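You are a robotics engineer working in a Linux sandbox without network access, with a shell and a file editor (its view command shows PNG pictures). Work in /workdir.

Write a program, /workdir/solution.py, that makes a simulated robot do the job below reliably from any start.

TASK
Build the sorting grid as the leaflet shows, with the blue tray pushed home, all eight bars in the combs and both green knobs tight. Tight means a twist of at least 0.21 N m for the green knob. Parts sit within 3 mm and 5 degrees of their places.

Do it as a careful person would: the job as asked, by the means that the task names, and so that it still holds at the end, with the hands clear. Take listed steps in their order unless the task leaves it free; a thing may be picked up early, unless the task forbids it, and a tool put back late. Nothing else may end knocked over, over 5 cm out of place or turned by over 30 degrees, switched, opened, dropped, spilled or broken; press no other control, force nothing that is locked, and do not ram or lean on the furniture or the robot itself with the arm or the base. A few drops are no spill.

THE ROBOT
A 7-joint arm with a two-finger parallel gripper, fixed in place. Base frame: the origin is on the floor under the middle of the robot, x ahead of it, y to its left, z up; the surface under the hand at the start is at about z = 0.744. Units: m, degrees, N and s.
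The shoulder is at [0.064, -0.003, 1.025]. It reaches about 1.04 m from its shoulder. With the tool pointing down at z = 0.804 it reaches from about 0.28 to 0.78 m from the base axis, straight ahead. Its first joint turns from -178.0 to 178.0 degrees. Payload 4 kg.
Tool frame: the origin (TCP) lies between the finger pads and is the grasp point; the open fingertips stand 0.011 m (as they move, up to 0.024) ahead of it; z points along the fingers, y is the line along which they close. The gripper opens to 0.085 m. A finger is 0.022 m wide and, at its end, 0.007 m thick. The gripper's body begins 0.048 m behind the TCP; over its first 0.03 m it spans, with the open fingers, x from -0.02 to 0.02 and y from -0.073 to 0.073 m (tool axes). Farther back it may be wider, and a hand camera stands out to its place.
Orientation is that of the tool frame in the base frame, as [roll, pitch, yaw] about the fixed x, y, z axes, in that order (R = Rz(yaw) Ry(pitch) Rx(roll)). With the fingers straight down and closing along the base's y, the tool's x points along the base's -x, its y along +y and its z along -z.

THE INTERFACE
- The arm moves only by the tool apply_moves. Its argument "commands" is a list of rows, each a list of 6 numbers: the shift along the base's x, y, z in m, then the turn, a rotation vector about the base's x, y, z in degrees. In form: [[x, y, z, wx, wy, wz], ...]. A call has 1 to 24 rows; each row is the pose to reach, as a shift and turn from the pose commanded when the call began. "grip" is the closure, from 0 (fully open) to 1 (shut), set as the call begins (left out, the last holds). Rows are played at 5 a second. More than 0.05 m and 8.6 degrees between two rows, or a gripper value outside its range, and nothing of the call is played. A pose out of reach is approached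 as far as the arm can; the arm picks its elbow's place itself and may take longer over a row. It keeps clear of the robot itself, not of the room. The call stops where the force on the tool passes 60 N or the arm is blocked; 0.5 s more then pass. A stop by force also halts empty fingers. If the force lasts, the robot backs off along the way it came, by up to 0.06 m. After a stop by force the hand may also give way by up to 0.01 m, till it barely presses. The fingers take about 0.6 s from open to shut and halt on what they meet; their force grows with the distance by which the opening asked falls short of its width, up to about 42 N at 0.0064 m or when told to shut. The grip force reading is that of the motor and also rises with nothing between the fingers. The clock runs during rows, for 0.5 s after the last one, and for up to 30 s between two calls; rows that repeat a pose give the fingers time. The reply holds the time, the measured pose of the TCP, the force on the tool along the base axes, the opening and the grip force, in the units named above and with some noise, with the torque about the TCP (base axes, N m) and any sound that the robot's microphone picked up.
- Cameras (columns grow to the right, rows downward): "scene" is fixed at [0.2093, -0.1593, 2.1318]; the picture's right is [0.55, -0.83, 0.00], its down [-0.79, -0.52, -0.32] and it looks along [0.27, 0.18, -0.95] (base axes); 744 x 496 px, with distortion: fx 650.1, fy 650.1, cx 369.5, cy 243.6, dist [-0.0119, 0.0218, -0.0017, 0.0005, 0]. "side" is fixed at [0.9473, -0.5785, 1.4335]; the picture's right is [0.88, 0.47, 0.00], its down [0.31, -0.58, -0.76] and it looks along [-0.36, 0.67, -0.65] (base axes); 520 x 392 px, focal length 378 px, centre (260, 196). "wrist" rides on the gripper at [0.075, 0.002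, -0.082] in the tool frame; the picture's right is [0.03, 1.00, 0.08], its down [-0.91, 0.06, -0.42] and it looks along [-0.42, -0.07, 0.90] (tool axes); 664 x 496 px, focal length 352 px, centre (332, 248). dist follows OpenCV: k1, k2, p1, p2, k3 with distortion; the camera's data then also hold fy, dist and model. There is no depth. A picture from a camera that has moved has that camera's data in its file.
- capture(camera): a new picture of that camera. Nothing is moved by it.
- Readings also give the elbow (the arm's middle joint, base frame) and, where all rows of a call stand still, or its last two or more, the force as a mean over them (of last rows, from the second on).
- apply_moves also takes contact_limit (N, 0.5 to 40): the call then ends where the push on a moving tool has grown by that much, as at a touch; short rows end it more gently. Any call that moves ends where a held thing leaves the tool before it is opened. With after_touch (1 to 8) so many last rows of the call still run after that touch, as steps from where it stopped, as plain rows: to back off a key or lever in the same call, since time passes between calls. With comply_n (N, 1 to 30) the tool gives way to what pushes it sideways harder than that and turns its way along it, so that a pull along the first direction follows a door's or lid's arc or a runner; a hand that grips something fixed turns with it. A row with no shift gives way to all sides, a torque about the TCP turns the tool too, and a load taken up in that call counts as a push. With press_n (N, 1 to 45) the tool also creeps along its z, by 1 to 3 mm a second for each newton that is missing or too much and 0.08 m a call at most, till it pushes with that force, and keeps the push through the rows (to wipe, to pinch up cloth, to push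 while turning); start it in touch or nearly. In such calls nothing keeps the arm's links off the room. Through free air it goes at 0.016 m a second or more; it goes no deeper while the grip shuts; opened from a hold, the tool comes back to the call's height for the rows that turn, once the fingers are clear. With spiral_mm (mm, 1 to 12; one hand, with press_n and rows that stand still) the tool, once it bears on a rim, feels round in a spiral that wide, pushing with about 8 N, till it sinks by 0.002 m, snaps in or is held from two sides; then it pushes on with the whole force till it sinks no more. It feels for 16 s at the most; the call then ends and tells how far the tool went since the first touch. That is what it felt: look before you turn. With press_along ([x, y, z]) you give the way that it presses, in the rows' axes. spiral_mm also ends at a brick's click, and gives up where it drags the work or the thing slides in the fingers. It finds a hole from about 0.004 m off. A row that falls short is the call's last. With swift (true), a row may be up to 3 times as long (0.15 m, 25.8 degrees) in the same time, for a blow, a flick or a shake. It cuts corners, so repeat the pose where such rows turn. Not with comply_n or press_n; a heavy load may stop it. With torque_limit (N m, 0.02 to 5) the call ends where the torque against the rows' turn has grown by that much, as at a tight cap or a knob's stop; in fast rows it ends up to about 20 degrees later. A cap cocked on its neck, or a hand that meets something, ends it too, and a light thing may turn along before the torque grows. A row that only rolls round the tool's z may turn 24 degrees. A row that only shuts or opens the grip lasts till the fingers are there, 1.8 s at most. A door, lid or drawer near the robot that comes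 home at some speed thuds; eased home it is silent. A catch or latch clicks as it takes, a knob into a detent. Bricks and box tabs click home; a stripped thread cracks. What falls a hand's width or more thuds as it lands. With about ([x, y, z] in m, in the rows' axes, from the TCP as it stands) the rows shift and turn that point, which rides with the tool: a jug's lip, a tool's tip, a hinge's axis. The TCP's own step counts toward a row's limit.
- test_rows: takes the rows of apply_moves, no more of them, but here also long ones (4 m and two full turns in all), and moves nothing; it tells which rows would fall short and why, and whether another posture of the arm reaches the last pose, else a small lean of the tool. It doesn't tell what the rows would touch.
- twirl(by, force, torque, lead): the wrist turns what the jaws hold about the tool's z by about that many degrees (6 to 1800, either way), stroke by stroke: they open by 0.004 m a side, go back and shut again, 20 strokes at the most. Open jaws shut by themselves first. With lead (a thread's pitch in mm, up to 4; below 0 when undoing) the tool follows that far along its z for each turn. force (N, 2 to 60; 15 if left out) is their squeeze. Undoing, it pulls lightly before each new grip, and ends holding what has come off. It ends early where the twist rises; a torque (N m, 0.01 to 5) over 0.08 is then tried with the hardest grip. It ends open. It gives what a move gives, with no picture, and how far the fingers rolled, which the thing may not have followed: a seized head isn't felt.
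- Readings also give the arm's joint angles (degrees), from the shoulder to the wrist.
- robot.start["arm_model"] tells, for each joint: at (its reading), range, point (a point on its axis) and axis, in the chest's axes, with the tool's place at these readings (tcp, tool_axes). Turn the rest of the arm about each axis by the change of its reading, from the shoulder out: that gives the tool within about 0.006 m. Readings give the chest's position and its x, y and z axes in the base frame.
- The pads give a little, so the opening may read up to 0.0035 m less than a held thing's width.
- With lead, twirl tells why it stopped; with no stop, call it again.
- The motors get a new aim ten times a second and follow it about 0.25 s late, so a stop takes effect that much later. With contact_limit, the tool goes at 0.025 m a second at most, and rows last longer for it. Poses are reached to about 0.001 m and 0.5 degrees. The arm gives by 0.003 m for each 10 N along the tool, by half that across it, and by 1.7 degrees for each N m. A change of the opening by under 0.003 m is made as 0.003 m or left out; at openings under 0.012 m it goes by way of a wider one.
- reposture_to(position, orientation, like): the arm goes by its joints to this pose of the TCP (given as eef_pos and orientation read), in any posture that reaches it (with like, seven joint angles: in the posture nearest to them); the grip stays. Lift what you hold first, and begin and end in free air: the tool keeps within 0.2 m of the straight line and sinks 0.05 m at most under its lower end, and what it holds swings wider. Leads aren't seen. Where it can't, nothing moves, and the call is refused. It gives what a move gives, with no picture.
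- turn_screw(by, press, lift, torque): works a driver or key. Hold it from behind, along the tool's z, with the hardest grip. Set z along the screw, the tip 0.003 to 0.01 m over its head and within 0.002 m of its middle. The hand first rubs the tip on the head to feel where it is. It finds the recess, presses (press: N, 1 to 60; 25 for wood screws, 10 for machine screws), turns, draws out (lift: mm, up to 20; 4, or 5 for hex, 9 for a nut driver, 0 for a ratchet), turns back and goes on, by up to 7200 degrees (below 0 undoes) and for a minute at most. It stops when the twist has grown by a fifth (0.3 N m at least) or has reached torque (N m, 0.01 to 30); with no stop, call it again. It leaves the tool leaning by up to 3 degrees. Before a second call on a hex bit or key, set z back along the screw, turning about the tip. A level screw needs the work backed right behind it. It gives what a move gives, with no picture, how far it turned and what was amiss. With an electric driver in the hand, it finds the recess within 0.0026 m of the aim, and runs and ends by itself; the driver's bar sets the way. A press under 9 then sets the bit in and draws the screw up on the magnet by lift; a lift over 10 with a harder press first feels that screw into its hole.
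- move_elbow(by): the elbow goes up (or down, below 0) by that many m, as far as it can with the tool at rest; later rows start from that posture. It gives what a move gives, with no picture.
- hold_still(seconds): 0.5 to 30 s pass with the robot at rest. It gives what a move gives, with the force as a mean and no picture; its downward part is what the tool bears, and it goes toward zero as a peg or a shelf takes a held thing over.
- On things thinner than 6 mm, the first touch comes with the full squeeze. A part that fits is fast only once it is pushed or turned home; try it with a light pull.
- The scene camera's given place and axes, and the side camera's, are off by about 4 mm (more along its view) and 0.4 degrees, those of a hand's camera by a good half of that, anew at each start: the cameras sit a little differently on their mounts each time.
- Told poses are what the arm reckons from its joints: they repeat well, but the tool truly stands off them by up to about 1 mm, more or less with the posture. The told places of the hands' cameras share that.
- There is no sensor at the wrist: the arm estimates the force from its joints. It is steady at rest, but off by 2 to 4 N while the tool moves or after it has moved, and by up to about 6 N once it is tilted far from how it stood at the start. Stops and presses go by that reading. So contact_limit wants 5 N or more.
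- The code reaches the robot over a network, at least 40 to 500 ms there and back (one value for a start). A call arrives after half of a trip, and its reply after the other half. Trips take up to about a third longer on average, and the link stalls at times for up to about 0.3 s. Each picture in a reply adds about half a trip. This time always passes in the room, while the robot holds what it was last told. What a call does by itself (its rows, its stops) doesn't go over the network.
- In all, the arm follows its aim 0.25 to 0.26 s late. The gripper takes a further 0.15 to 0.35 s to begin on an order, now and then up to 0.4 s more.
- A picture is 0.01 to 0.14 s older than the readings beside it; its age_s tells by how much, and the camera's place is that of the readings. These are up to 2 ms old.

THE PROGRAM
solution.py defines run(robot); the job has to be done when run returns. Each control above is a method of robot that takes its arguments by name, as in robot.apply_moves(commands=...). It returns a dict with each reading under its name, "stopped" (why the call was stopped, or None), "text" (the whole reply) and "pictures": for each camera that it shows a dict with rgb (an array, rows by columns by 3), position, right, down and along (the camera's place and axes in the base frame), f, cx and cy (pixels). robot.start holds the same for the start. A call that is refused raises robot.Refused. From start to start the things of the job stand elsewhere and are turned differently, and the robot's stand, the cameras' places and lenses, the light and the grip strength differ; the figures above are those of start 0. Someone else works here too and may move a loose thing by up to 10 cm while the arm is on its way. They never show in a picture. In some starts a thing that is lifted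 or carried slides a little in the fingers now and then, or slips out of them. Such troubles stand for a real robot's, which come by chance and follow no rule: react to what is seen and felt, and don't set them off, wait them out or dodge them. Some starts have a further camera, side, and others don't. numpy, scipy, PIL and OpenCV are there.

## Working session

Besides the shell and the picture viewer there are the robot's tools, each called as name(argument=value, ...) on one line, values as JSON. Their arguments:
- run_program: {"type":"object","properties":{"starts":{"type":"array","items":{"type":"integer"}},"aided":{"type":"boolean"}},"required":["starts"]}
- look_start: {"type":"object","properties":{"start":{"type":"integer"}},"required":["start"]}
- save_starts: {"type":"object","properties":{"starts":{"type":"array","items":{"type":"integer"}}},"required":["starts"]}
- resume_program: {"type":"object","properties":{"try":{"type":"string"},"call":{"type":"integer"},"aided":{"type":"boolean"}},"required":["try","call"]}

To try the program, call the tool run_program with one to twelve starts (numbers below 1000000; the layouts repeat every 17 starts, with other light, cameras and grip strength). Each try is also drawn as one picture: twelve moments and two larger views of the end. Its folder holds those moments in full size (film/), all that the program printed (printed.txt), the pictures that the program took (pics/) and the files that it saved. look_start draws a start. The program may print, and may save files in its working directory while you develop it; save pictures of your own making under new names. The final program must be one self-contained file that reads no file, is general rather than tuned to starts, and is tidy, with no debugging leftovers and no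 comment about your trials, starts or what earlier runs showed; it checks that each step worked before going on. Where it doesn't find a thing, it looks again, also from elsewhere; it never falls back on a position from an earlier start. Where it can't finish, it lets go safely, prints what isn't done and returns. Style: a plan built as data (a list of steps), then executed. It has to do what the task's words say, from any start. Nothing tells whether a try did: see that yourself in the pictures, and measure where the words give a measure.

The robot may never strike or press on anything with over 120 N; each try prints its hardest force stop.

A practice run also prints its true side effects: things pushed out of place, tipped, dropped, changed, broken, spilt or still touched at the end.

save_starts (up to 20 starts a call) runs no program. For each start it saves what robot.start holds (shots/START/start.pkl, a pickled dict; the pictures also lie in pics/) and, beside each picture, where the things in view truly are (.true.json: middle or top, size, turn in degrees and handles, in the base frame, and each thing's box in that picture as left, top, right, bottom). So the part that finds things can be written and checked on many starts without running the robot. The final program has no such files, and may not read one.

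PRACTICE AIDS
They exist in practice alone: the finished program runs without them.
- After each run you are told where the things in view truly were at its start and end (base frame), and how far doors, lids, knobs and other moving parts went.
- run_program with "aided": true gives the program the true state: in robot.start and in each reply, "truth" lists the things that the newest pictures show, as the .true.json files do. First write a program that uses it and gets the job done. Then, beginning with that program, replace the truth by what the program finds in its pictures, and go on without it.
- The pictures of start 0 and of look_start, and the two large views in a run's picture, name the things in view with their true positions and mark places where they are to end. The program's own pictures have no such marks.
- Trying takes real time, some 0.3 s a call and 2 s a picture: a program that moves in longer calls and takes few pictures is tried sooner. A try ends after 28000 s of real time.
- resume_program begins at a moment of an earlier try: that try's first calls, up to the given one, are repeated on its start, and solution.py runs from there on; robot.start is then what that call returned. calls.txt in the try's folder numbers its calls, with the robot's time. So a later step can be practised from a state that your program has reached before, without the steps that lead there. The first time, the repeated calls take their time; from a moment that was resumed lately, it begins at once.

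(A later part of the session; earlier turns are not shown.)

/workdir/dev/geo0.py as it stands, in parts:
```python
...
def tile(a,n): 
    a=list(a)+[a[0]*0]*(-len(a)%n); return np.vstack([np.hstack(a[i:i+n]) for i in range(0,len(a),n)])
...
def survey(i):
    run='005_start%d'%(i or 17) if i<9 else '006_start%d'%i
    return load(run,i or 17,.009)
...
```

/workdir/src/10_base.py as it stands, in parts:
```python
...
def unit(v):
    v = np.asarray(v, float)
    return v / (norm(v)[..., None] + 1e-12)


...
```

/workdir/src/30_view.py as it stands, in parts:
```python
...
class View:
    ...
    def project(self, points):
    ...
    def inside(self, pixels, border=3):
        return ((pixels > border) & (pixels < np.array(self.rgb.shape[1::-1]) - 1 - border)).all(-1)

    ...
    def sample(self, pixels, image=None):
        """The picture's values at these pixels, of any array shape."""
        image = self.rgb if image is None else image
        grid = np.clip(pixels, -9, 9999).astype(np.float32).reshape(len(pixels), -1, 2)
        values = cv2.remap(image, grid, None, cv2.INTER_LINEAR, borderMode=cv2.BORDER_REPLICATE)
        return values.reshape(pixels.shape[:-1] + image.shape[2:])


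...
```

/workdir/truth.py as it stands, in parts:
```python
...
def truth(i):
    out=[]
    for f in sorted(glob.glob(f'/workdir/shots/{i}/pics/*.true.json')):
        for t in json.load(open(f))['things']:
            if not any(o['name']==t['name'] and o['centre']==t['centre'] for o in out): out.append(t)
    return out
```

```bash
cd /workdir && cat src/30_view.py && cat dev/ex_common.py
```

```text
# ---------------------------------------------------------------------------- pictures

class Thing:
    """A model at a pose; size is its scale against the model's measures."""

    def __init__(self, kind, pose, size=1.0, shape=None):
        self.kind, self.pose, self.size = kind, pose, size
        self.shape = shape or SHAPES[kind]
        self.match = 0.0
        self.seat = None

    def at(self, pose):
        return Thing(self.kind, pose, self.size, self.shape)

    def point(self, *mm):
        return self.pose @ (np.array(mm, float) * MM * self.size)

    def boxes(self):
        return self.shape.boxes * self.size

    def corners(self):
        return self.pose @ np.array([c for box in self.boxes() for c in itertools.product(*box)])

    def radius(self):
        return norm(np.abs(self.shape.boxes).max(axis=(0, 2))) * self.size

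    def hides(self, points, eye, margin):
        """Which points lie behind the thing, grown by the margin, as seen from the eye."""
        start = self.pose.local(points)
        way = self.pose.local(eye) - start
        hidden = np.zeros(len(points), bool)
        near = norm(np.cross(start, unit(way))) < self.radius() + 2 * abs(margin)
        if near.any():
            start, way = start[near, None], way[near, None] + 1e-12
            boxes = self.boxes()
            a, b = (boxes[..., 0] - margin - start) / way, (boxes[..., 1] + margin - start) / way
            enter, leave = np.minimum(a, b).max(2), np.maximum(a, b).min(2)
            hidden[near] = ((enter < leave) & (leave > 0) & (enter < 1)).any(1)
        return hidden


class Mount:
    """How far a camera truly sits from where it is said to be, as a twist in its own axes."""

    def __init__(self, shift, degrees):
        self.twist = np.zeros(6)
        self.spread = np.r_[shift, shift, 2 * shift, np.radians([degrees] * 3)]


class View:
    """A picture with its camera. tool and hand tell where the gripper was when it was taken."""

    def __init__(self, picture, mount, tool=None, opening=None):
        self.rgb = np.asarray(picture["rgb"], np.float32)
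        frame = np.column_stack([picture["right"], picture["down"], picture["along"]])
        self.told = Pose(picture["position"], Rotation.from_matrix(frame).as_matrix())
        self.focal = np.array([picture["f"], picture.get("fy") or picture["f"]])
        self.centre = np.array([picture["cx"], picture["cy"]]) - 0.5
        self.distortion = picture.get("dist")
        self.mount, self.sway = mount, np.zeros(6)
        self.tool, self.opening = tool, opening
        self.covers = [] if tool is None else [Thing("hand", tool, shape=hand_shape(opening))]
        self.update()

    def update(self):
        self.pose = self.told.nudged(self.mount.twist + self.sway)

    def project(self, points):
        local = self.pose.local(points)
        flat = local[..., :2] / np.maximum(local[..., 2:], 1e-3)
        if self.distortion is not None:
            k1, k2, p1, p2, k3 = self.distortion[:5]
            x, y = flat[..., 0], flat[..., 1]
            r2 = np.minimum(x * x + y * y, 1.5)
            gain = 1 + r2 * (k1 + r2 * (k2 + r2 * k3))
            flat = np.stack([x * gain + 2 * p1 * x * y + p2 * (r2 + 2 * x * x),
                             y * gain + 2 * p2 * x * y + p1 * (r2 + 2 * y * y)], -1)
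        return flat * self.focal + self.centre

    def inside(self, pixels, border=3):
        return ((pixels > border) & (pixels < np.array(self.rgb.shape[1::-1]) - 1 - border)).all(-1)

    def sees(self, points, others=(), margin=1 * MM):
        seen = self.inside(self.project(points))
        for thing in (*self.covers, *others):
            if seen.any():
                seen[seen] = ~thing.hides(points[seen], self.pose.p, margin)
        return seen

    def sample(self, pixels, image=None):
        """The picture's values at these pixels, of any array shape."""
        image = self.rgb if image is None else image
        grid = np.clip(pixels, -9, 9999).astype(np.float32).reshape(len(pixels), -1, 2)
        values = cv2.remap(image, grid, None, cv2.INTER_LINEAR, borderMode=cv2.BORDER_REPLICATE)
        return values.reshape(pixels.shape[:-1] + image.shape[2:])


# ---------------------------------------------------------------------------- fitting models to pictures

class Trace:
    """The edges of one thing in one picture: for each sample, the steps in colour found across it."""

    PEAKS = 4

    def __init__(self, thing, view, others, reach):
        self.thing, self.view = thing, view
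        self.index = np.arange(len(thing.shape.edges))
        points = self.points()
        if thing.kind == "pads":
            seen = view.inside(view.project(points))
        else:
            seen = view.sees(points, [other for other in others if other is not thing])
        if thing.kind != "bar" and seen.any():
            seen[seen] = ~thing.hides(points[seen], view.pose.p, -0.15 * MM)
        stretch = thing.shape.edges[:, 3:6] * thing.size @ thing.pose.R.T
        pixels = view.project(points)
        stretch = view.project(points + stretch) - pixels
        seen &= norm(stretch) > 0.25
        self.index, pixels, stretch = self.index[seen], pixels[seen], stretch[seen]
        if len(self.index):
            self.normal = unit(stretch)[:, ::-1] * [1, -1]
            self.find_steps(pixels, stretch, reach)

    def points(self):
        edges = self.thing.shape.edges[self.index] * self.thing.size
        points = self.thing.pose @ edges[:, :3]
        if edges[:, 6].any():
            points += edges[:, 6:] * unit(np.cross(edges[:, 3:6] @ self.thing.pose.R.T, points - self.view.pose.p))
        return points

    def find_steps(self, pixels, stretch, reach):
        across = np.arange(-reach - 1.5, reach + 1.6, 0.5)
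        grid = (pixels[:, None, None] + across[:, None, None] * self.normal[:, None, None]
                + np.linspace(-1, 1, 7)[:, None] * stretch[:, None, None])
        profile = self.view.sample(grid).mean(2)
        slope = norm(ndimage.gaussian_filter1d(profile, 1.2, axis=1, order=1, mode="nearest")) * 2
        left, middle, right = slope[:, :-2], slope[:, 1:-1], slope[:, 2:]
        contrast = middle / np.sqrt(profile[:, 1:-1].mean(2) + 15)
        contrast *= (middle > left) & (middle >= right)
        contrast *= middle / (ndimage.maximum_filter1d(middle, 11, axis=1) + 1e-6)
        where = across[1:-1] + 0.25 * (right - left) / np.maximum(2 * middle - left - right, 1e-6)
        best = np.argsort(-contrast, axis=1)[:, :self.PEAKS]
        contrast = np.take_along_axis(contrast, best, 1)
        self.strength = contrast ** 2 / (contrast ** 2 + 0.5)
        self.steps = np.take_along_axis(where, best, 1).clip(-99, 99) + (pixels * self.normal).sum(1)[:, None]

    def misses(self, blur):
        """For each sample, how far off (pixels) the likeliest step lies and how far to trust that."""
        self.where = self.points()
        off = self.steps - (self.view.project(self.where) * self.normal).sum(1)[:, None]
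        weight = self.strength * np.exp(-0.5 * (off / blur) ** 2)
        total = weight.sum(1) + 1e-9
        self.best = weight.max(1)
        return (weight * off).sum(1) / total, self.best * total / (total + 0.1)

    def slopes(self):
        """Pixels across the edge for each m that a sample moves, in the base frame."""
        local = self.view.pose.local(self.where)
        sideways = self.normal * self.view.focal / local[:, 2:]
        return np.column_stack([sideways, -(sideways * local[:, :2]).sum(1) / local[:, 2]]) @ self.view.pose.R.T


def twist_slopes(pose, points, slopes):
    slopes = slopes @ pose.R
    return np.hstack([slopes, np.cross(pose.local(points), slopes)])


def spread(shift, degrees):
    """How far a pose may stray from its first guess: mm along, and degrees about, its own axes."""
    return np.r_[np.broadcast_to(shift, 3) * MM, np.radians(np.broadcast_to(degrees, 3))]


LOOSE = spread(20, 20)
STANDING = spread(20, (0.01, 0.01, 20))
SLIDING = spread((20, 20, 0.3), (0.01, 0.01, 20))
SWAY = spread(0.25, 0.04)


def fit(things, views, others=(), freedom=LOOSE, blurs=(4, 2.5, 1.5, 1), calibrate=False, fixed=()):
    """Moves the things till their edges lie on those in the pictures, and sets each one's match (0 to 1).

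    With calibrate, the cameras' mounts and the things' common size are found too; fixed then lists pairs
    of a thing that rides with the camera and its picture.
    """
    guesses = {thing: thing.pose for thing in things}
    mounts = list({view.mount: None for view in views}) if calibrate else []
    owners = [*things, *mounts, *(views if calibrate else ())]
    column = {owner: np.arange(6) + 6 * i for i, owner in enumerate(owners)}
    count = 6 * len(owners) + 1
    for blur in blurs:
        pairs = [*itertools.product(things, views), *fixed]
        traces = [Trace(thing, view, others, np.ceil(2.5 * blur + 1)) for thing, view in pairs]
        traces = [trace for trace in traces if len(trace.index)]
        for _ in range(4):
            matrix, pull = np.zeros((count, count)), np.zeros(count)
            matrix[-1, -1] = 1e2
            for owner, at in column.items():
                if isinstance(owner, Thing):
                    strayed, allowed = guesses[owner].twist_to(owner.pose), freedom
                elif isinstance(owner, Mount):
                    strayed, allowed = owner.twist, owner.spread
                else:
                    strayed, allowed = owner.sway, SWAY
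                matrix[at, at] += allowed ** -2
                pull[at] -= strayed * allowed ** -2
            for trace in traces:
                thing, view = trace.thing, trace.view
                miss, weight = trace.misses(blur)
                slopes = trace.slopes()
                blocks = []
                if thing in column:
                    blocks.append((column[thing], twist_slopes(thing.pose, trace.where, slopes)))
                if calibrate:
                    camera = -twist_slopes(view.pose, trace.where, slopes)
                    blocks += [(column[owner], camera) for owner in (view.mount, view) if owner in column]
                    if thing in column:
                        blocks.append(([count - 1], ((trace.where - thing.pose.p) * slopes).sum(1)[:, None]))
                at, rows = np.concatenate([b[0] for b in blocks]), np.hstack([b[1] for b in blocks])
                weighted = rows.T * weight / (0.7 * blur) ** 2
                matrix[np.ix_(at, at)] += weighted @ rows
                pull[at] += weighted @ miss
            change = np.linalg.solve(matrix, pull)
            for owner, at in column.items():
                if isinstance(owner, Thing):
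                    owner.pose = owner.pose.nudged(change[at])
                    owner.size *= 1 + change[-1]
                elif isinstance(owner, Mount):
                    owner.twist += change[at]
                else:
                    owner.sway += change[at]
            if calibrate:
                for _, view in pairs:
                    view.update()
    for thing in things:
        found = [trace.best for trace in traces if trace.thing is thing]
        thing.match = float(np.concatenate(found).sum() / (sum(map(len, found)) + 5)) if found else 0.0
    return traces

import numpy as np, pickle, time
from scipy.spatial.transform import Rotation as Ro
np.set_printoptions(precision=4,suppress=True,linewidth=200)
def unit(v): v=np.asarray(v,float); return v/np.linalg.norm(v)
def Rz(a): return Ro.from_euler('z',a,degrees=True).as_matrix()
def Rx(a): return Ro.from_euler('x',a,degrees=True).as_matrix()
def Ry(a): return Ro.from_euler('y',a,degrees=True).as_matrix()
DOWN=np.diag([-1.,1,-1])
class A:
    def __init__(s,robot):
        s.r=robot; s.take(robot.start); s.cp=s.p.copy(); s.cR=s.R.copy(); s.n=0; s.shots=[]
        s.truth={}
        w=robot.start['pictures'].get('wrist') or robot.capture(camera='wrist')['pictures']['wrist']
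        s.camp=s.R.T@(w['position']-s.p); s.camR=s.R.T@np.c_[w['right'],w['down'],w['along']]
    def take(s,o):
        s.o=o; s.p=np.array(o['eef_pos']); s.R=Ro.from_euler('xyz',o['orientation'],degrees=True).as_matrix(); return o
    def go(s,p,R=None,step=.04,ang=7,hold=0,**k):
        R=s.cR if R is None else R
        while True:
            d=np.asarray(p)-s.cp; w=Ro.from_matrix(R@s.cR.T).as_rotvec(degrees=True)
            n=max(1,int(np.ceil(max(np.linalg.norm(d)/step,np.linalg.norm(w)/ang))))
            m=min(n,24-hold)
            rows=[list(np.r_[d,w]*(i+1)/n) for i in range(m)]; rows+=[rows[-1]]*hold
            o=s.take(s.r.apply_moves(commands=[[float(x) for x in r] for r in rows],**k))
            if o['stopped']:
                print('STOP',o['stopped']); s.cp=s.p.copy(); s.cR=s.R.copy(); return o
            s.cp=s.cp+d*m/n; s.cR=Ro.from_rotvec(w*m/n,degrees=True).as_matrix()@s.cR
            e=np.linalg.norm(s.cp-s.p)
            if e>.004: print('SHORT',e,o['text']); s.cp=s.p.copy(); s.cR=s.R.copy(); return o
            if m==n: return o
    def say(s,t=''):
        o=s.o; print(t,'t',o['clock'],'p',s.p,'err',(s.p-s.cp)*1000,Ro.from_matrix(s.R@s.cR.T).as_rotvec(degrees=True).round(2),'F',o['ft_force'],'M',o['moment'],'w',o['grip_width'],o['grasp_force'],'q',o['joint angles'])
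    def shot(s,name,cam='wrist'):
        o=s.r.capture(camera=cam); s.shots.append((name,cam,o)); pickle.dump(s.shots,open('shots.pkl','wb')); return o
    def look(s,tgt,dist,yaw,tilt):
        R=Rz(yaw)@Ry(-tilt)@DOWN
        ray=R@s.camR@unit([0,-.15,1])
        return s.go(np.asarray(tgt)-ray*dist-R@s.camp,R,hold=2)
def rod(w):
    import cv2
    return cv2.Rodrigues(np.asarray(w,float))[0]
def aim(x,z=(0,0,-1)):
    z=unit(z); x=np.asarray(x,float); x=unit(x-z*(x@z)); return np.c_[x,np.cross(z,x),z]
def hd(a): return np.array([np.cos(np.radians(a)),np.sin(np.radians(a)),0])
class Kin:
    def __init__(s,start):
        m=start.get('arm_model') or MODEL; s.at=np.radians(m['at']); s.rng=np.radians(m['range']); o=np.array(start['chest position'])
        s.pt=np.array(m['point'])+o; s.ax=np.array(m['axis']); s.tcp=np.array(m['tcp'])+o; s.R0=np.array(m['tool_axes']).T
    def fk(s,q):
        R=np.eye(3);t=np.zeros(3);P=[];W=[]
        for p,w,d in zip(s.pt,s.ax,q-s.at):
            P.append(R@p+t);W.append(R@w);R=R@rod(w*d);t=P[-1]-R@p
        return R@s.tcp+t,R@s.R0,np.array(P),np.array(W)
    def ik(s,p,R):
        w=p-.31*R[:,2]
        for q3 in (0,.35,-.35,.7,-.7):
            q=np.array([np.arctan2(w[1],w[0]-.06),.7,q3,1.3,0,1.1,0])
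            x=s.fk(q)[1]; q[6]=-np.arctan2(R[:,0]@x[:,1],R[:,0]@x[:,0])
            for i in range(40):
                a,B,P,W=s.fk(q); e=np.r_[p-a,.3*Ro.from_matrix(R@B.T).as_rotvec()]
                if np.linalg.norm(e)<1e-4: break
                J=np.c_[np.cross(W,a-P),.3*W].T; J[:,2]=0
                d=J.T@np.linalg.solve(J@J.T+1e-4*np.eye(6),e); q+=d*min(1,.5/abs(d).max())
            else: continue
            q=(q+np.pi)%(2*np.pi)-np.pi
            if (q>s.rng[:,0]+.03).all() and (q<s.rng[:,1]-.03).all(): return np.degrees(q)
MODEL={'at': [54.44, 15.47, 0.56, 84.4, -0.16, 80.11, 126.13], 'range': [[-175.0, 175.0], [-126.0, 126.0], [-175.0, 175.0], [2.0, 145.0], [-175.0, 175.0], [-117.0, 117.0], [-175.0, 175.0]], 'point': [[0.06, 0.0, -0.1284], [0.0644, -0.0031, 0.0], [0.1022, 0.0388, 0.2028], [0.1297, 0.0882, 0.4055], [0.2456, 0.2578, 0.3698], [0.307, 0.3422, 0.3516], [0.3069, 0.3424, 0.1841]], 'axis': [[0.0, 0.0, 1.0], [-0.8135, 0.5816, 0.0], [-0.1551, -0.217, -0.9638], [-0.808, 0.5892, -0.0026], [-0.5809, -0.7958, 0.1714], [-0.8077, 0.5896, 0.0001], [-0.0002, -0.0004, 1.0]], 'tcp': [0.3069, 0.3424, 0.0421], 'tool_axes': [[-1.0, 0.0, -0.0002], [0.0, 1.0, 0.0004], [0.0002, 0.0004, -1.0]]}
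class B(A):
    def __init__(s,robot):
        A.__init__(s,robot); s.k=Kin(robot.start)
    def jump(s,p,R):
        p=np.asarray(p,float); q=s.k.ik(p,R)
        if q is None: print('no ik',p); return
        try: s.take(s.r.reposture_to(position=list(map(float,p)),orientation=list(map(float,Ro.from_matrix(R).as_euler('xyz',degrees=True))),like=list(map(float,q))))
        except s.r.Refused as e: print('refused',e); return
        s.cp=p.copy(); s.cR=R.copy(); return True
    def trav(s,p,R,**k):
        p=np.asarray(p,float); q=s.k.ik(p,R)
        if q is None: print('no ik',p); return
        q0=np.array(s.o['joint angles']); n=int(abs(q-q0).max()//100)+1; p0=s.cp.copy()
        for i in range(1,n): s.go(p0+(p-p0)*i/n,s.k.fk(np.radians(q0+(q-q0)*i/n))[1],**k)
        return s.go(p,R,hold=2,**k)
    def grip(s,w,n=4): return s.go(s.cp,hold=n,grip=float(np.clip(1-w/.085,0,1)))
    def view(s,tgt,dist,yaw,lean,zmin=0):
        x=hd(yaw); R=aim(x,[0,0,-np.cos(np.radians(lean))]-x*np.sin(np.radians(lean)))
        p=np.asarray(tgt)-R@s.camR@unit([0,-.15,1])*dist-R@s.camp
        return s.trav(p,R)
    def T(s,n,cam=None):
        T=(s.r.capture(camera=cam) if cam else s.r.start)['truth']; T=T['things'] if isinstance(T,dict) else T
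        return [t for t in T if n in t['name']]
Z=np.array([0,0,1.])
```

```bash
cd /workdir && cat dev/geo0.py && cat truth.py && cat solution.py | tail -70
```

```text
import sys,pickle,glob; sys.path.insert(0,'/workdir')
from truth import truth
for f in ('10_base','20_shapes','30_view'): exec(open(f'/workdir/src/{f}.py').read())
np.set_printoptions(precision=3,suppress=True,linewidth=200)
def tip_ahead(w): return -0.0331+np.sqrt(0.0575**2-(w/2-0.0057)**2)
def hand_shape(w):
    t=tip_ahead(w)/MM; h=w/2/MM; B=[(-38,38,-38,38,-150,-62)]
    for s in (-1,1):
        B+=[(-11,11,s*h,s*(h+7),t-38,t),(-8,8,s*h,s*(h+13),t-45,t-8),(-19.5,19.5,s*h,s*(h+15),t-60,t-38)]
        for k in np.linspace(0,1,5):
            y=(h+25.5)*(1-k)+(56+h/7)*k; z=(t-51)*(1-k)+(-64-h*.55)*k
            B.append((-19.5 if k else -14,19.5 if k else 14,s*h*(1-k),s*(y+7),z-12,z+7))
    return Shape(bulk=B)
def frame_shape(g):
    W,D,tp,xi,hb,tr,hr,xp,yp,rp,hp,rs,hs,hl,tb=g
    B=[(-W,W,-D,D,0,tp),(-W,-xi,-D,D,tp,hb),(xi,W,-D,D,tp,hb),(-W,W,-D,-D+tr,hl,hr),(-W,W,D-tb,D,tp,hr)]
    E=[]
    for x in (-xp,xp):
        for y,r,h in ((-yp,rp,hp),(0,rs,hs),(yp,rp,hp)):
            E+=[rod((x,y,hb),(x,y,h),r,4),ring((x,y,h),r,8)]
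    return Shape(B,E)
def tray_shape(g):
    W,D,H,t,f,hw,hl,h0,h1=g
    return Shape([(-W,W,-D,D,0,f),(-W,-W+t,-D,D,f,H),(W-t,W,-D,D,f,H),(-W+t,W-t,-D,-D+t,f,H),(-W+t,W-t,D-t,D,f,H),(-hw,hw,-D-hl,-D,h0,h1)])
def comb_shape(g):
    L,y0,y1,y2,H,f,yp,r1,r2,pitch,tw,th=g
    E=[ring((x,0,H),r,16) for x,r in ((-yp,r1),(0,r2),(yp,r1))]
    return Shape([(-L,L,y0,y1,0,H),(-L,L,y1,y2,0,f)]+[(k*pitch-tw,k*pitch+tw,y1,y2,f,th) for k in range(-4,5)],E)
def strip_shape(g):
    L,y0,y2,H,yp,r1,r2=g
    return Shape([(-L,L,y0,y2,0,H)],[ring((x,0,H),r,16) for x,r in ((-yp,r1),(0,r2),(yp,r1))])
G={'frame':[97,81,3,60,43,8,56,86,50,2.7,69,4,82.6,43,8],'tray':[58.5,76,36,3,3,7,28,8,32],'comb':[71.7,-11,11,26,18.2,6,50,3.3,4.7,17.3,2,14],'strip':[71.7,-11,26,10,50,3.3,4.7]}
F={'frame':frame_shape,'tray':tray_shape,'comb':comb_shape,'strip':strip_shape}
SHAPES={k:F[k](G[k]) for k in G}
def draw(view,things,others=(),k=2,crop=None,gam=.7):
    im=cv2.resize((255*(view.rgb[:,:,::-1]/255)**gam).astype(np.uint8),None,fx=k,fy=k,interpolation=cv2.INTER_CUBIC)
    for t in things:
        tr=Trace(t,view,others,3)
        if not len(tr.index): continue
        P=tr.points(); S=t.shape.edges[tr.index,3:6]*t.size@t.pose.R.T*.5
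        for a,b in zip(view.project(P-S),view.project(P+S)):
            cv2.line(im,tuple((((a+.5)*k-.5)*16).astype(int)),tuple((((b+.5)*k-.5)*16).astype(int)),(0,0,255),1,cv2.LINE_AA,4)
    if crop: x,y,w,h=[c*k for c in crop]; im=im[y:y+h,x:x+w]
    return im
def tile(a,n): 
    a=list(a)+[a[0]*0]*(-len(a)%n); return np.vstack([np.hstack(a[i:i+n]) for i in range(0,len(a),n)])
def load(run,start,w):
    S=pickle.load(open(f'/workdir/runs/{run}/shots.pkl','rb')); s0=pickle.load(open(f'/workdir/shots/{start}/start.pkl','rb'))
    M={'wrist':Mount(.0025,.25),'scene':Mount(.004,.4),'side':Mount(.004,.4)}
    tool=Pose(s0['eef_pos'],Rotation.from_euler('xyz',s0['orientation'],degrees=True).as_matrix())
    ct=View(s0['pictures']['wrist'],M['wrist']).told.inverse()@tool
    V=[]
    for n,c,o in S:
        v=View(o['pictures'][c],M[c])
        if c=='wrist': v=View(o['pictures'][c],M[c],v.told@ct,w)
        v.name=n; v.cam=c; V.append(v)
    return V,M
def true_things(start):
    T=truth(start); s=[t for t in T if 'frame' in t['name']][0]['size'][0]/.194; out=[]
    for t in T:
        k=t['name'].split()[-1]; c=np.array(t['centre']); p=c-Z*t['size'][2]/2
        if k=='frame': P=upright(p,t['yaw'])
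        elif k=='tray': P=upright(p,t['yaw'])@Pose([0,.014*s,0])
        elif k in('comb','strip'): P=upright(p,t['yaw']+90)@Pose([0,-.0075*s,0])
        elif k=='bar': P=upright(c,t['yaw'])
        else: P=upright(p,t['yaw'])
        if k in SHAPES: out.append(Thing(k,P,s))
    return out
def shapefit(sets,kinds,blurs,frozen=(),free_scale=False,prior=2.):
    """sets: list of (things,views,others)"""
    for blur in blurs:
        TR=[[tr for t in T for v in V if getattr(t,'only',v) is v for tr in [Trace(t,v,O,np.ceil(2.5*blur+1))] if len(tr.index)] for T,V,O in sets]
        gcol={};n=0
        for k in kinds: gcol[k]=np.arange(len(G[k]))+n; n+=len(G[k])
        ng=n
        dS={k:[F[k](np.array(G[k],float)+1e-4*e) for e in np.eye(len(G[k]))] for k in kinds}
        Hg=np.eye(ng)/prior**2; bg=np.zeros(ng); back=[]
        for k,i in frozen: Hg[gcol[k][i],gcol[k][i]]=1e12
        for (T,V,O),trs in zip(sets,TR):
            own=[*T,*{v.mount:0 for v in V},*V]; col={o:np.arange(6)+6*i+ng for i,o in enumerate(own)}; n=ng+6*len(own)+1
            H=np.zeros((n,n));b=np.zeros(n); H[-1,-1]=1e2 if free_scale else 1e14
            for o,at in col.items():
                if isinstance(o,Thing): st=np.zeros(6); al=getattr(o,'free',STANDING)
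                elif isinstance(o,Mount): st,al=o.twist,o.spread
                else: st,al=o.sway,SWAY
                H[at,at]+=al**-2; b[at]-=st*al**-2
            for tr in trs:
                t,v=tr.thing,tr.view; m,w=tr.last=tr.misses(blur); sl=tr.slopes(); cam=-twist_slopes(v.pose,tr.where,sl)
                bl=[(col[v.mount],cam)]
                if t.kind!='pads': bl+=[(col[t],twist_slopes(t.pose,tr.where,sl)),(col[v],cam),([n-1],((tr.where-t.pose.p)*sl).sum(1)[:,None])]
                if t.kind in kinds:
                    sh=t.shape; J=[]
                    for s in dS[t.kind]:
                        if len(s.edges)!=len(sh.edges): J.append(m*0); continue
                        t.shape=s; J.append(((tr.points()-tr.where)*sl).sum(1)/1e-4)
                    t.shape=sh; bl.append((gcol[t.kind],np.array(J).T))
                at=np.concatenate([x[0] for x in bl]); R=np.hstack([x[1] for x in bl]); Wt=R.T*w/(.7*blur)**2
                H[np.ix_(at,at)]+=Wt@R; b[at]+=Wt@m
            A=np.linalg.solve(H[ng:,ng:],np.c_[H[ng:,:ng],b[ng:]])
            Hg+=H[:ng,:ng]-H[:ng,ng:]@A[:,:-1]; bg+=b[:ng]-H[:ng,ng:]@A[:,-1]; back.append((A,col,V))
        dg=np.linalg.solve(Hg,bg)
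        for k in kinds: G[k]=np.array(G[k],float)+dg[gcol[k]]; SHAPES[k]=F[k](G[k])
        for A,col,V in back:
            d=np.r_[dg,A[:,-1]-A[:,:-1]@dg]
            for o,at in col.items():
                if isinstance(o,Thing):
                    o.pose=o.pose.nudged(d[at]); o.shape=SHAPES[o.kind]
                    if o.kind!='pads': o.size*=1+d[-1]
                elif isinstance(o,Mount): o.twist+=d[at]
                else: o.sway+=d[at]
            for v in V: v.update()
    for k in kinds:
        ms=[tr.last for trs in TR for tr in trs if tr.thing.kind==k]; m=np.concatenate([x[0] for x in ms]); w=np.concatenate([x[1] for x in ms])
        print(k,[round(float(x),2) for x in G[k]],'rms',np.sqrt((w*m*m).sum()/w.sum()).round(3),'w',w.mean().round(2))
G['frame']=[96.53, 80.75, 4, 60.26, 44, 7.08, 62, 85.92, 50.02, 2.28, 70, 3.13, 80, 42.9, 7.54]; G['comb'][5]=5;G['comb'][2]=10.5;G['comb'][1]=-10.5
def frame_shape(g):
    W,D,tp,xi,hb,tr,hr,xp,yp,rp,hp,rs,hs,hl,tb=g
    B=[(-W,W,-D,D,0,tp),(-W,-xi,-D,D,tp,hb),(xi,W,-D,D,tp,hb),(-W,W,-D,-D+tr,hb,hr),(-W,W,D-tb,D,tp,hr)]
    E=[]
    for x in (-xp,xp):
        for y,r,h in ((-yp,rp,hp),(0,rs,hs),(yp,rp,hp)):
            E+=[rod((x,y,hb),(x,y,h),r,4),ring((x,y,h),r,8)]
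    return Shape(B,E)
def comb_shape(g):
    L,y0,y1,y2,H,f,yp,r1,r2,pitch,tw,th=g
    E=[ring((x,0,H),r,16) for x,r in ((-yp,r1),(0,r2),(yp,r1))]
    E+=[line((k*pitch+s*tw,y1,f),(k*pitch+s*tw,y2,f),1) for k in range(-4,5) for s in (-1,1) if abs(k+s)<5]
    return Shape([(-L,L,y0,y1,0,H),(-L,L,y1,y2,0,f)],E,[(k*pitch-tw,k*pitch+tw,y1,y2,f,th) for k in range(-4,5)],step=6)
F['frame']=frame_shape;F['comb']=comb_shape
SHAPES={k:F[k](G[k]) for k in G}

def survey(i):
    run='005_start%d'%(i or 17) if i<9 else '006_start%d'%i
    return load(run,i or 17,.009)
def tray_shape(g):
    W,D,H,r,f,t,hw,hl,h0,h1,zb=g
    C=np.array([(-1,-1),(1,-1),(1,1),(-1,1),(-1,-1)]); E=[]
    for a,b in zip(C,C[1:]):
        a,b=a*.96+b*.04,a*.04+b*.96
        E+=[rod((*a*(W-r,D-r),H-r),(*b*(W-r,D-r),H-r),r,12),line((*a*(W-t,D-t),f),(*b*(W-t,D-t),f),8),rod((*a*(W-r,D-r),zb),(*b*(W-r,D-r),zb),r,10)]
    for c in C[:4]: E+=[rod((*c*(W-2,D-2),4),(*c*(W-2,D-2),H-3),2,3)]
    k=r+.3;m=r-.3
    return Shape([(-hw,hw,-D-hl,-D+1,h0,h1)],E,[(-W+k,W-k,-D+k,D-k,.5,1.),(-W+m,-W+k,-D+m,D-m,1,H-r),(W-k,W-m,-D+m,D-m,1,H-r),(-W+m,W-m,-D+m,-D+k,1,H-r),(-W+m,W-m,D-k,D-m,1,H-r)])
def pads_shape(g,w=.0851):
    x0,x1,t,dz,dy,L,sh=g; tip=tip_ahead(w)/MM+dz; h=w/2/MM+dy
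    E=[]
    for s in (-1,1):
        E+=[line((x0,s*h+sh,tip),(x1,s*h+sh,tip),8),line((x1,s*h+sh,tip),(x1,s*(h+t)+sh,tip),4),line((x0,s*h+sh,tip),(x0,s*h+sh,tip-L),8),line((x1,s*h+sh,tip),(x1,s*h+sh,tip-L),8),line((x1,s*(h+t)+sh,tip),(x1,s*(h+t)+sh,tip-L),8),line((x1,s*h+sh,tip-L),(x1,s*(h+t)+sh,tip-L),3)]
    return Shape((),E,[(0,.1,0,.1,0,.1)])
G.update(frame=[96.74, 80.84, 5.55, 60.46, 45.1, 7.21, 62.98, 86.06, 50.05, 2.25, 70.76, 3.11, 80.41, 42.9, 7.41],tray=[58.5,75,36,1.25,2.5,2.5,7.4,29,7.8,31,1.25],comb=[71.41, -10.81, 11.02, 26.11, 17.2, 4.67, 50.05, 3.27, 4.39, 17.03, 1.59, 14.0],strip=[71.57, -10.98, 25.96, 9.47, 50.06, 3.25, 4.35],pads=[-11,11,7,0,0,37.5,0])
F.update(tray=tray_shape,pads=pads_shape)
SHAPES={k:F[k](G[k]) for k in G}
def start_view(i,M):
    s0=pickle.load(open(f'/workdir/shots/{i}/start.pkl','rb'))
    tool=Pose(s0['eef_pos'],Rotation.from_euler('xyz',s0['orientation'],degrees=True).as_matrix())
    v=View(s0['pictures']['wrist'],M['wrist'],tool,s0['grip_width']); p=Thing('pads',tool); p.only=v; return v,p
import json,glob
def truth(i):
    out=[]
    for f in sorted(glob.glob(f'/workdir/shots/{i}/pics/*.true.json')):
        for t in json.load(open(f))['things']:
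            if not any(o['name']==t['name'] and o['centre']==t['centre'] for o in out): out.append(t)
    return out
    import cv2
    return cv2.Rodrigues(np.asarray(w,float))[0]
def aim(x,z=(0,0,-1)):
    z=unit(z); x=np.asarray(x,float); x=unit(x-z*(x@z)); return np.c_[x,np.cross(z,x),z]
def hd(a): return np.array([np.cos(np.radians(a)),np.sin(np.radians(a)),0])
class Kin:
    def __init__(s,start):
        m=start.get('arm_model') or MODEL; s.at=np.radians(m['at']); s.rng=np.radians(m['range']); o=np.array(start['chest position'])
        s.pt=np.array(m['point'])+o; s.ax=np.array(m['axis']); s.tcp=np.array(m['tcp'])+o; s.R0=np.array(m['tool_axes']).T
    def fk(s,q):
        R=np.eye(3);t=np.zeros(3);P=[];W=[]
        for p,w,d in zip(s.pt,s.ax,q-s.at):
            P.append(R@p+t);W.append(R@w);R=R@rod(w*d);t=P[-1]-R@p
        return R@s.tcp+t,R@s.R0,np.array(P),np.array(W)
    def ik(s,p,R):
        w=p-.31*R[:,2]
        for q3 in (0,.35,-.35,.7,-.7):
            q=np.array([np.arctan2(w[1],w[0]-.06),.7,q3,1.3,0,1.1,0])
            x=s.fk(q)[1]; q[6]=-np.arctan2(R[:,0]@x[:,1],R[:,0]@x[:,0])
            for i in range(40):
                a,B,P,W=s.fk(q); e=np.r_[p-a,.3*Ro.from_matrix(R@B.T).as_rotvec()]
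                if np.linalg.norm(e)<1e-4: break
                J=np.c_[np.cross(W,a-P),.3*W].T; J[:,2]=0
                d=J.T@np.linalg.solve(J@J.T+1e-4*np.eye(6),e); q+=d*min(1,.5/abs(d).max())
            else: continue
            q=(q+np.pi)%(2*np.pi)-np.pi
            if (q>s.rng[:,0]+.03).all() and (q<s.rng[:,1]-.03).all(): return np.degrees(q)
MODEL={'at': [54.44, 15.47, 0.56, 84.4, -0.16, 80.11, 126.13], 'range': [[-175.0, 175.0], [-126.0, 126.0], [-175.0, 175.0], [2.0, 145.0], [-175.0, 175.0], [-117.0, 117.0], [-175.0, 175.0]], 'point': [[0.06, 0.0, -0.1284], [0.0644, -0.0031, 0.0], [0.1022, 0.0388, 0.2028], [0.1297, 0.0882, 0.4055], [0.2456, 0.2578, 0.3698], [0.307, 0.3422, 0.3516], [0.3069, 0.3424, 0.1841]], 'axis': [[0.0, 0.0, 1.0], [-0.8135, 0.5816, 0.0], [-0.1551, -0.217, -0.9638], [-0.808, 0.5892, -0.0026], [-0.5809, -0.7958, 0.1714], [-0.8077, 0.5896, 0.0001], [-0.0002, -0.0004, 1.0]], 'tcp': [0.3069, 0.3424, 0.0421], 'tool_axes': [[-1.0, 0.0, -0.0002], [0.0, 1.0, 0.0004], [0.0002, 0.0004, -1.0]]}
class B(A):
    def __init__(s,robot):
        A.__init__(s,robot); s.k=Kin(robot.start)
    def jump(s,p,R):
        p=np.asarray(p,float); q=s.k.ik(p,R)
        if q is None: print('no ik',p); return
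        try: s.take(s.r.reposture_to(position=list(map(float,p)),orientation=list(map(float,Ro.from_matrix(R).as_euler('xyz',degrees=True))),like=list(map(float,q))))
        except s.r.Refused as e: print('refused',e); return
        s.cp=p.copy(); s.cR=R.copy(); return True
    def trav(s,p,R,**k):
        p=np.asarray(p,float); q=s.k.ik(p,R)
        if q is None: print('no ik',p); return
        q0=np.array(s.o['joint angles']); n=int(abs(q-q0).max()//100)+1; p0=s.cp.copy()
        for i in range(1,n): s.go(p0+(p-p0)*i/n,s.k.fk(np.radians(q0+(q-q0)*i/n))[1],**k)
        return s.go(p,R,hold=2,**k)
    def grip(s,w,n=4): return s.go(s.cp,hold=n,grip=float(np.clip(1-w/.085,0,1)))
    def view(s,tgt,dist,yaw,lean,zmin=0):
        x=hd(yaw); R=aim(x,[0,0,-np.cos(np.radians(lean))]-x*np.sin(np.radians(lean)))
        p=np.asarray(tgt)-R@s.camR@unit([0,-.15,1])*dist-R@s.camp
        return s.trav(p,R)
    def T(s,n,cam=None):
        T=(s.r.capture(camera=cam) if cam else s.r.start)['truth']; T=T['things'] if isinstance(T,dict) else T
        return [t for t in T if n in t['name']]
Z=np.array([0,0,1.])
def run(robot):
    a=B(robot)
    fr=a.T('frame')[0]; c=np.array(fr['centre']); tr=np.array(a.T('tray')[0]['centre'])
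    y=max([fr['yaw']+90*k for k in range(4)],key=lambda y:hd(y)@(c-tr))
    def over(t,h):
        d=t-[.064,0,0]; d[2]=0; r=np.linalg.norm(d); d/=r
        cam=np.array([.064,0,.74+h])+d*np.clip(r,.4,.76)
        R=aim(d,-Z+.42*d); return cam-R@a.camp,R
    a.go([a.cp[0],a.cp[1],1.12],grip=.9)
    a.jump(*over(c.copy(),.42)); a.go(a.cp,hold=1)
    a.shot('survey')
    for i,(u,v) in enumerate([(.06,.19),(.06,.37),(-.14,.37),(-.14,.14),(-.14,-.08),(-.14,-.28),(-.14,-.48),(.06,-.44),(.06,-.22)]):
        a.trav(*over(c+hd(y)*u+hd(y+90)*v,.42)); a.shot('survey')
        if i in (2,6): a.shot('scene','scene')
    a.trav(*over(c.copy(),.42))
    az=np.degrees(np.arctan2(c[1],c[0]-.064))
    for yy,le in ((135,-5),(45,-12),(-45,-12),(-135,-5)):
        if a.view(c,.27,az+yy,le) or a.view(c,.25,az+yy,le+15*np.sign(abs(yy)-90)): a.shot('frame')
```

View /workdir/start0/pics/000_scene.png

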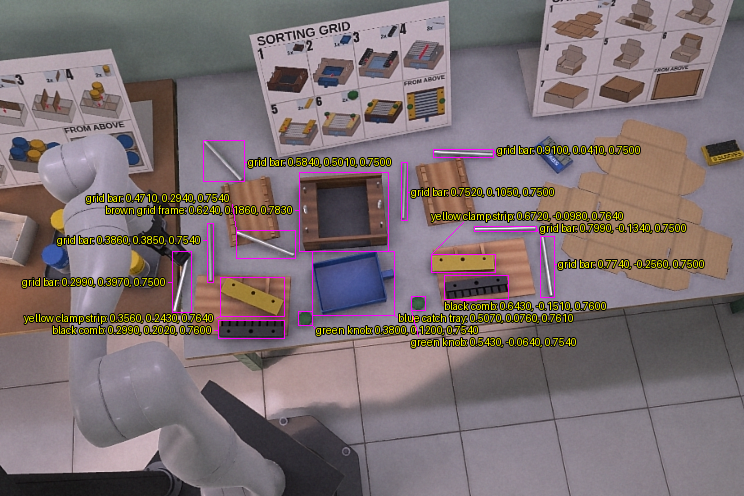

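View /workdir/start0/pics/000_wrist.png

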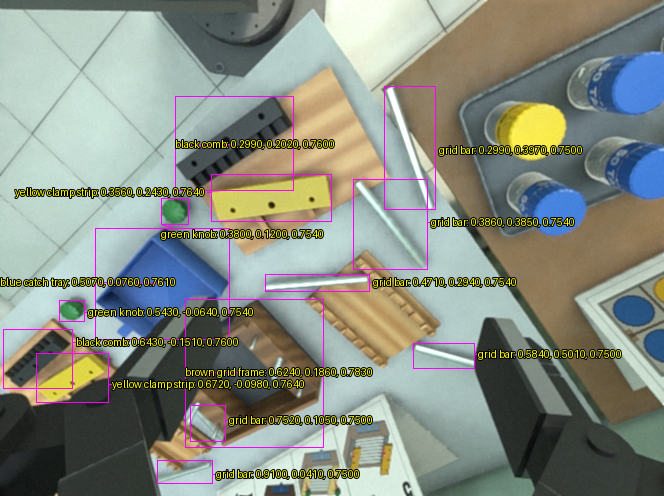

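```bash
cd /workdir && python -c "
from truth import truth
import json
for t in truth(0): print(json.dumps(t))
"; cat dev/g2.py; ls v | head -80; ls runs/004_start0 runs/004_start0/film
```

```text
{"name": "brown grid frame", "centre": [0.624, 0.186, 0.783], "size": [0.184, 0.154, 0.078], "yaw": -52.0, "tilt": 0, "foot_top_z": [0.744, 0.823], "box": [299, 172, 388, 251]}
{"name": "blue catch tray", "centre": [0.507, 0.076, 0.761], "size": [0.111, 0.171, 0.034], "yaw": 45.0, "tilt": 0, "foot_top_z": [0.744, 0.778], "box": [312, 251, 394, 315]}
{"name": "black comb", "centre": [0.299, 0.202, 0.76], "size": [0.035, 0.136, 0.017], "yaw": -147.0, "tilt": 0, "foot_top_z": [0.752, 0.769], "box": [218, 320, 284, 338]}
{"name": "yellow clamp strip", "centre": [0.356, 0.243, 0.764], "size": [0.035, 0.136, 0.009], "yaw": 11.0, "tilt": 0, "foot_top_z": [0.759, 0.769], "box": [220, 277, 284, 316]}
{"name": "grid bar", "centre": [0.471, 0.294, 0.754], "size": [0.138, 0.011, 0.011], "yaw": 102.0, "tilt": 129, "foot_top_z": [0.742, 0.767], "box": [236, 230, 295, 258]}
{"name": "grid bar", "centre": [0.299, 0.397, 0.75], "size": [0.138, 0.011, 0.011], "yaw": 26.0, "tilt": 9, "foot_top_z": [0.743, 0.756], "box": [172, 251, 191, 312]}
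{"name": "grid bar", "centre": [0.386, 0.385, 0.754], "size": [0.138, 0.011, 0.011], "yaw": 40.0, "tilt": 10, "foot_top_z": [0.743, 0.765], "box": [207, 223, 213, 282]}
{"name": "grid bar", "centre": [0.584, 0.501, 0.75], "size": [0.138, 0.011, 0.011], "yaw": -104.0, "tilt": 0, "foot_top_z": [0.744, 0.755], "box": [203, 140, 244, 181]}
{"name": "black comb", "centre": [0.643, -0.151, 0.76], "size": [0.035, 0.136, 0.017], "yaw": 41.0, "tilt": 0, "foot_top_z": [0.752, 0.769], "box": [444, 275, 508, 299]}
{"name": "yellow clamp strip", "centre": [0.672, -0.098, 0.764], "size": [0.035, 0.136, 0.009], "yaw": 35.0, "tilt": 0, "foot_top_z": [0.759, 0.769], "box": [431, 254, 495, 272]}
{"name": "grid bar", "centre": [0.752, 0.105, 0.75], "size": [0.138, 0.011, 0.011], "yaw": 30.0, "tilt": 0, "foot_top_z": [0.744, 0.755], "box": [401, 162, 407, 220]}
{"name": "grid bar", "centre": [0.774, -0.256, 0.75], "size": [0.138, 0.011, 0.011], "yaw": -143.0, "tilt": 0, "foot_top_z": [0.744, 0.755], "box": [540, 236, 554, 297]}
{"name": "grid bar", "centre": [0.799, -0.134, 0.75], "size": [0.138, 0.011, 0.011], "yaw": -55.0, "tilt": 0, "foot_top_z": [0.744, 0.755], "box": [474, 226, 536, 231]}
{"name": "grid bar", "centre": [0.91, 0.041, 0.75], "size": [0.138, 0.011, 0.011], "yaw": 121.0, "tilt": 0, "foot_top_z": [0.744, 0.755], "box": [433, 149, 493, 157]}
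{"name": "green knob", "centre": [0.38, 0.12, 0.754], "size": [0.029, 0.028, 0.02], "yaw": -79.0, "tilt": 0, "foot_top_z": [0.744, 0.764], "box": [298, 311, 312, 325]}
{"name": "green knob", "centre": [0.543, -0.064, 0.754], "size": [0.029, 0.028, 0.02], "yaw": -128.0, "tilt": 0, "foot_top_z": [0.744, 0.764], "box": [411, 296, 425, 310]}
exec(open('/workdir/dev/geo0.py').read())
sets=[]
for i in range(17):
    V,M=survey(i); V=[v for v in V if v.cam=='wrist']; T=true_things(i)
    for t in T: t.free=LOOSE if t.kind=='comb' else STANDING
    fit(T,V,T,calibrate=True,blurs=(2.5,1.5,1,.8))
    m0=M['wrist'].twist.copy()
    v,p=start_view(i or 17,M)
    q=Thing('pads',p.pose); fit([q],[v],freedom=spread(20,.01),blurs=(12,8,4,2,1))
    print(i,(T[0].pose.p-true_things(i)[0].pose.p)*1e3,'pads',p.pose.twist_to(q.pose)[:3]*1e3,round(q.match,2),np.std([v.sway*[1e3,1e3,1e3,57,57,57] for v in V],0))
    sets.append((T+[p],V+[v],T))
shapefit(sets,['tray'],[8,6,4,3,2,1.5],frozen=[('tray',k) for k in range(11)],free_scale=True)
shapefit(sets,list(G),[1.5,1,1,.8,.8,.8,.8,.8,.8,.8],prior=.5,frozen=[('tray',3),('tray',5),('frame',7)],free_scale=True)
for i,(T,V,O) in enumerate(sets):
    U=true_things(i); print(i,(T[0].pose.p-U[0].pose.p)*1e3,np.array([(t.pose.p-u.pose.p)[2]*1e3 for t,u in zip(T,U)]).round(1),(V[0].mount.twist*[1e3,1e3,1e3,57,57,57]).round(1))
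a.png
b.png
sc0.png
sc1.png
sc2.png
w0.png
w1.png
w2.png
runs/004_start0:
calls.txt
film
film.png
pics
printed.txt
shots.pkl
solution.py

runs/004_start0/film:
00_0s.png
01_19s.png
02_29s.png
03_47s.png
04_61s.png
05_79s.png
06_93s.png
07_116s.png
08_132s.png
09_158s.png
10_177s.png
11_208s.png
```

```bash
cd /workdir && cat > dev/ortho.py <<'EOF'
exec(open('/workdir/dev/geo0.py').read())
ims=[]
for i in range(17):
    V,M=survey(i); T=truth(i); zt=[t for t in T if 'frame' in t['name']][0]['foot_top_z'][0]
    c=np.mean([t['centre'] for t in T],0)
    res=.002; n=520
    xs=c[0]+(n/2-np.arange(n))*res; ys=c[1]+(n/2-np.arange(n))*res
    P=np.stack([*np.meshgrid(xs,ys,indexing='ij'),np.full((n,n),zt+.01)],-1)
    best=np.full((n,n),-1.); out=np.zeros((n,n,3))
    for v in V:
        if v.name!='survey': continue
        px=v.project(P); ok=v.inside(px)&(px[...,1]<v.rgb.shape[0]*.62)
        q=unit(v.pose.p-P)[...,2]*ok-1*(~ok)
        m=q>best; out[m]=v.sample(px)[m]; best[m]=q[m]
    im=np.ascontiguousarray((255*(out[:,:,::-1]/255)**.8).astype(np.uint8))
    o=(int(n/2+c[1]/res),int(n/2+(c[0]-.064)/res))
    for r in (.243,.73): cv2.circle(im,o,int(r/res),(0,0,255),1)
    cv2.putText(im,str(i),(5,30),0,1,(0,255,255),2)
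    ims.append(im); cv2.imwrite(f'v/or_{i}.png',im)
for k in range(3): cv2.imwrite(f'v/ort{k}.png',tile(ims[6*k:6*k+6],3))
EOF
python dev/ortho.py
```

```text
(no output)
```

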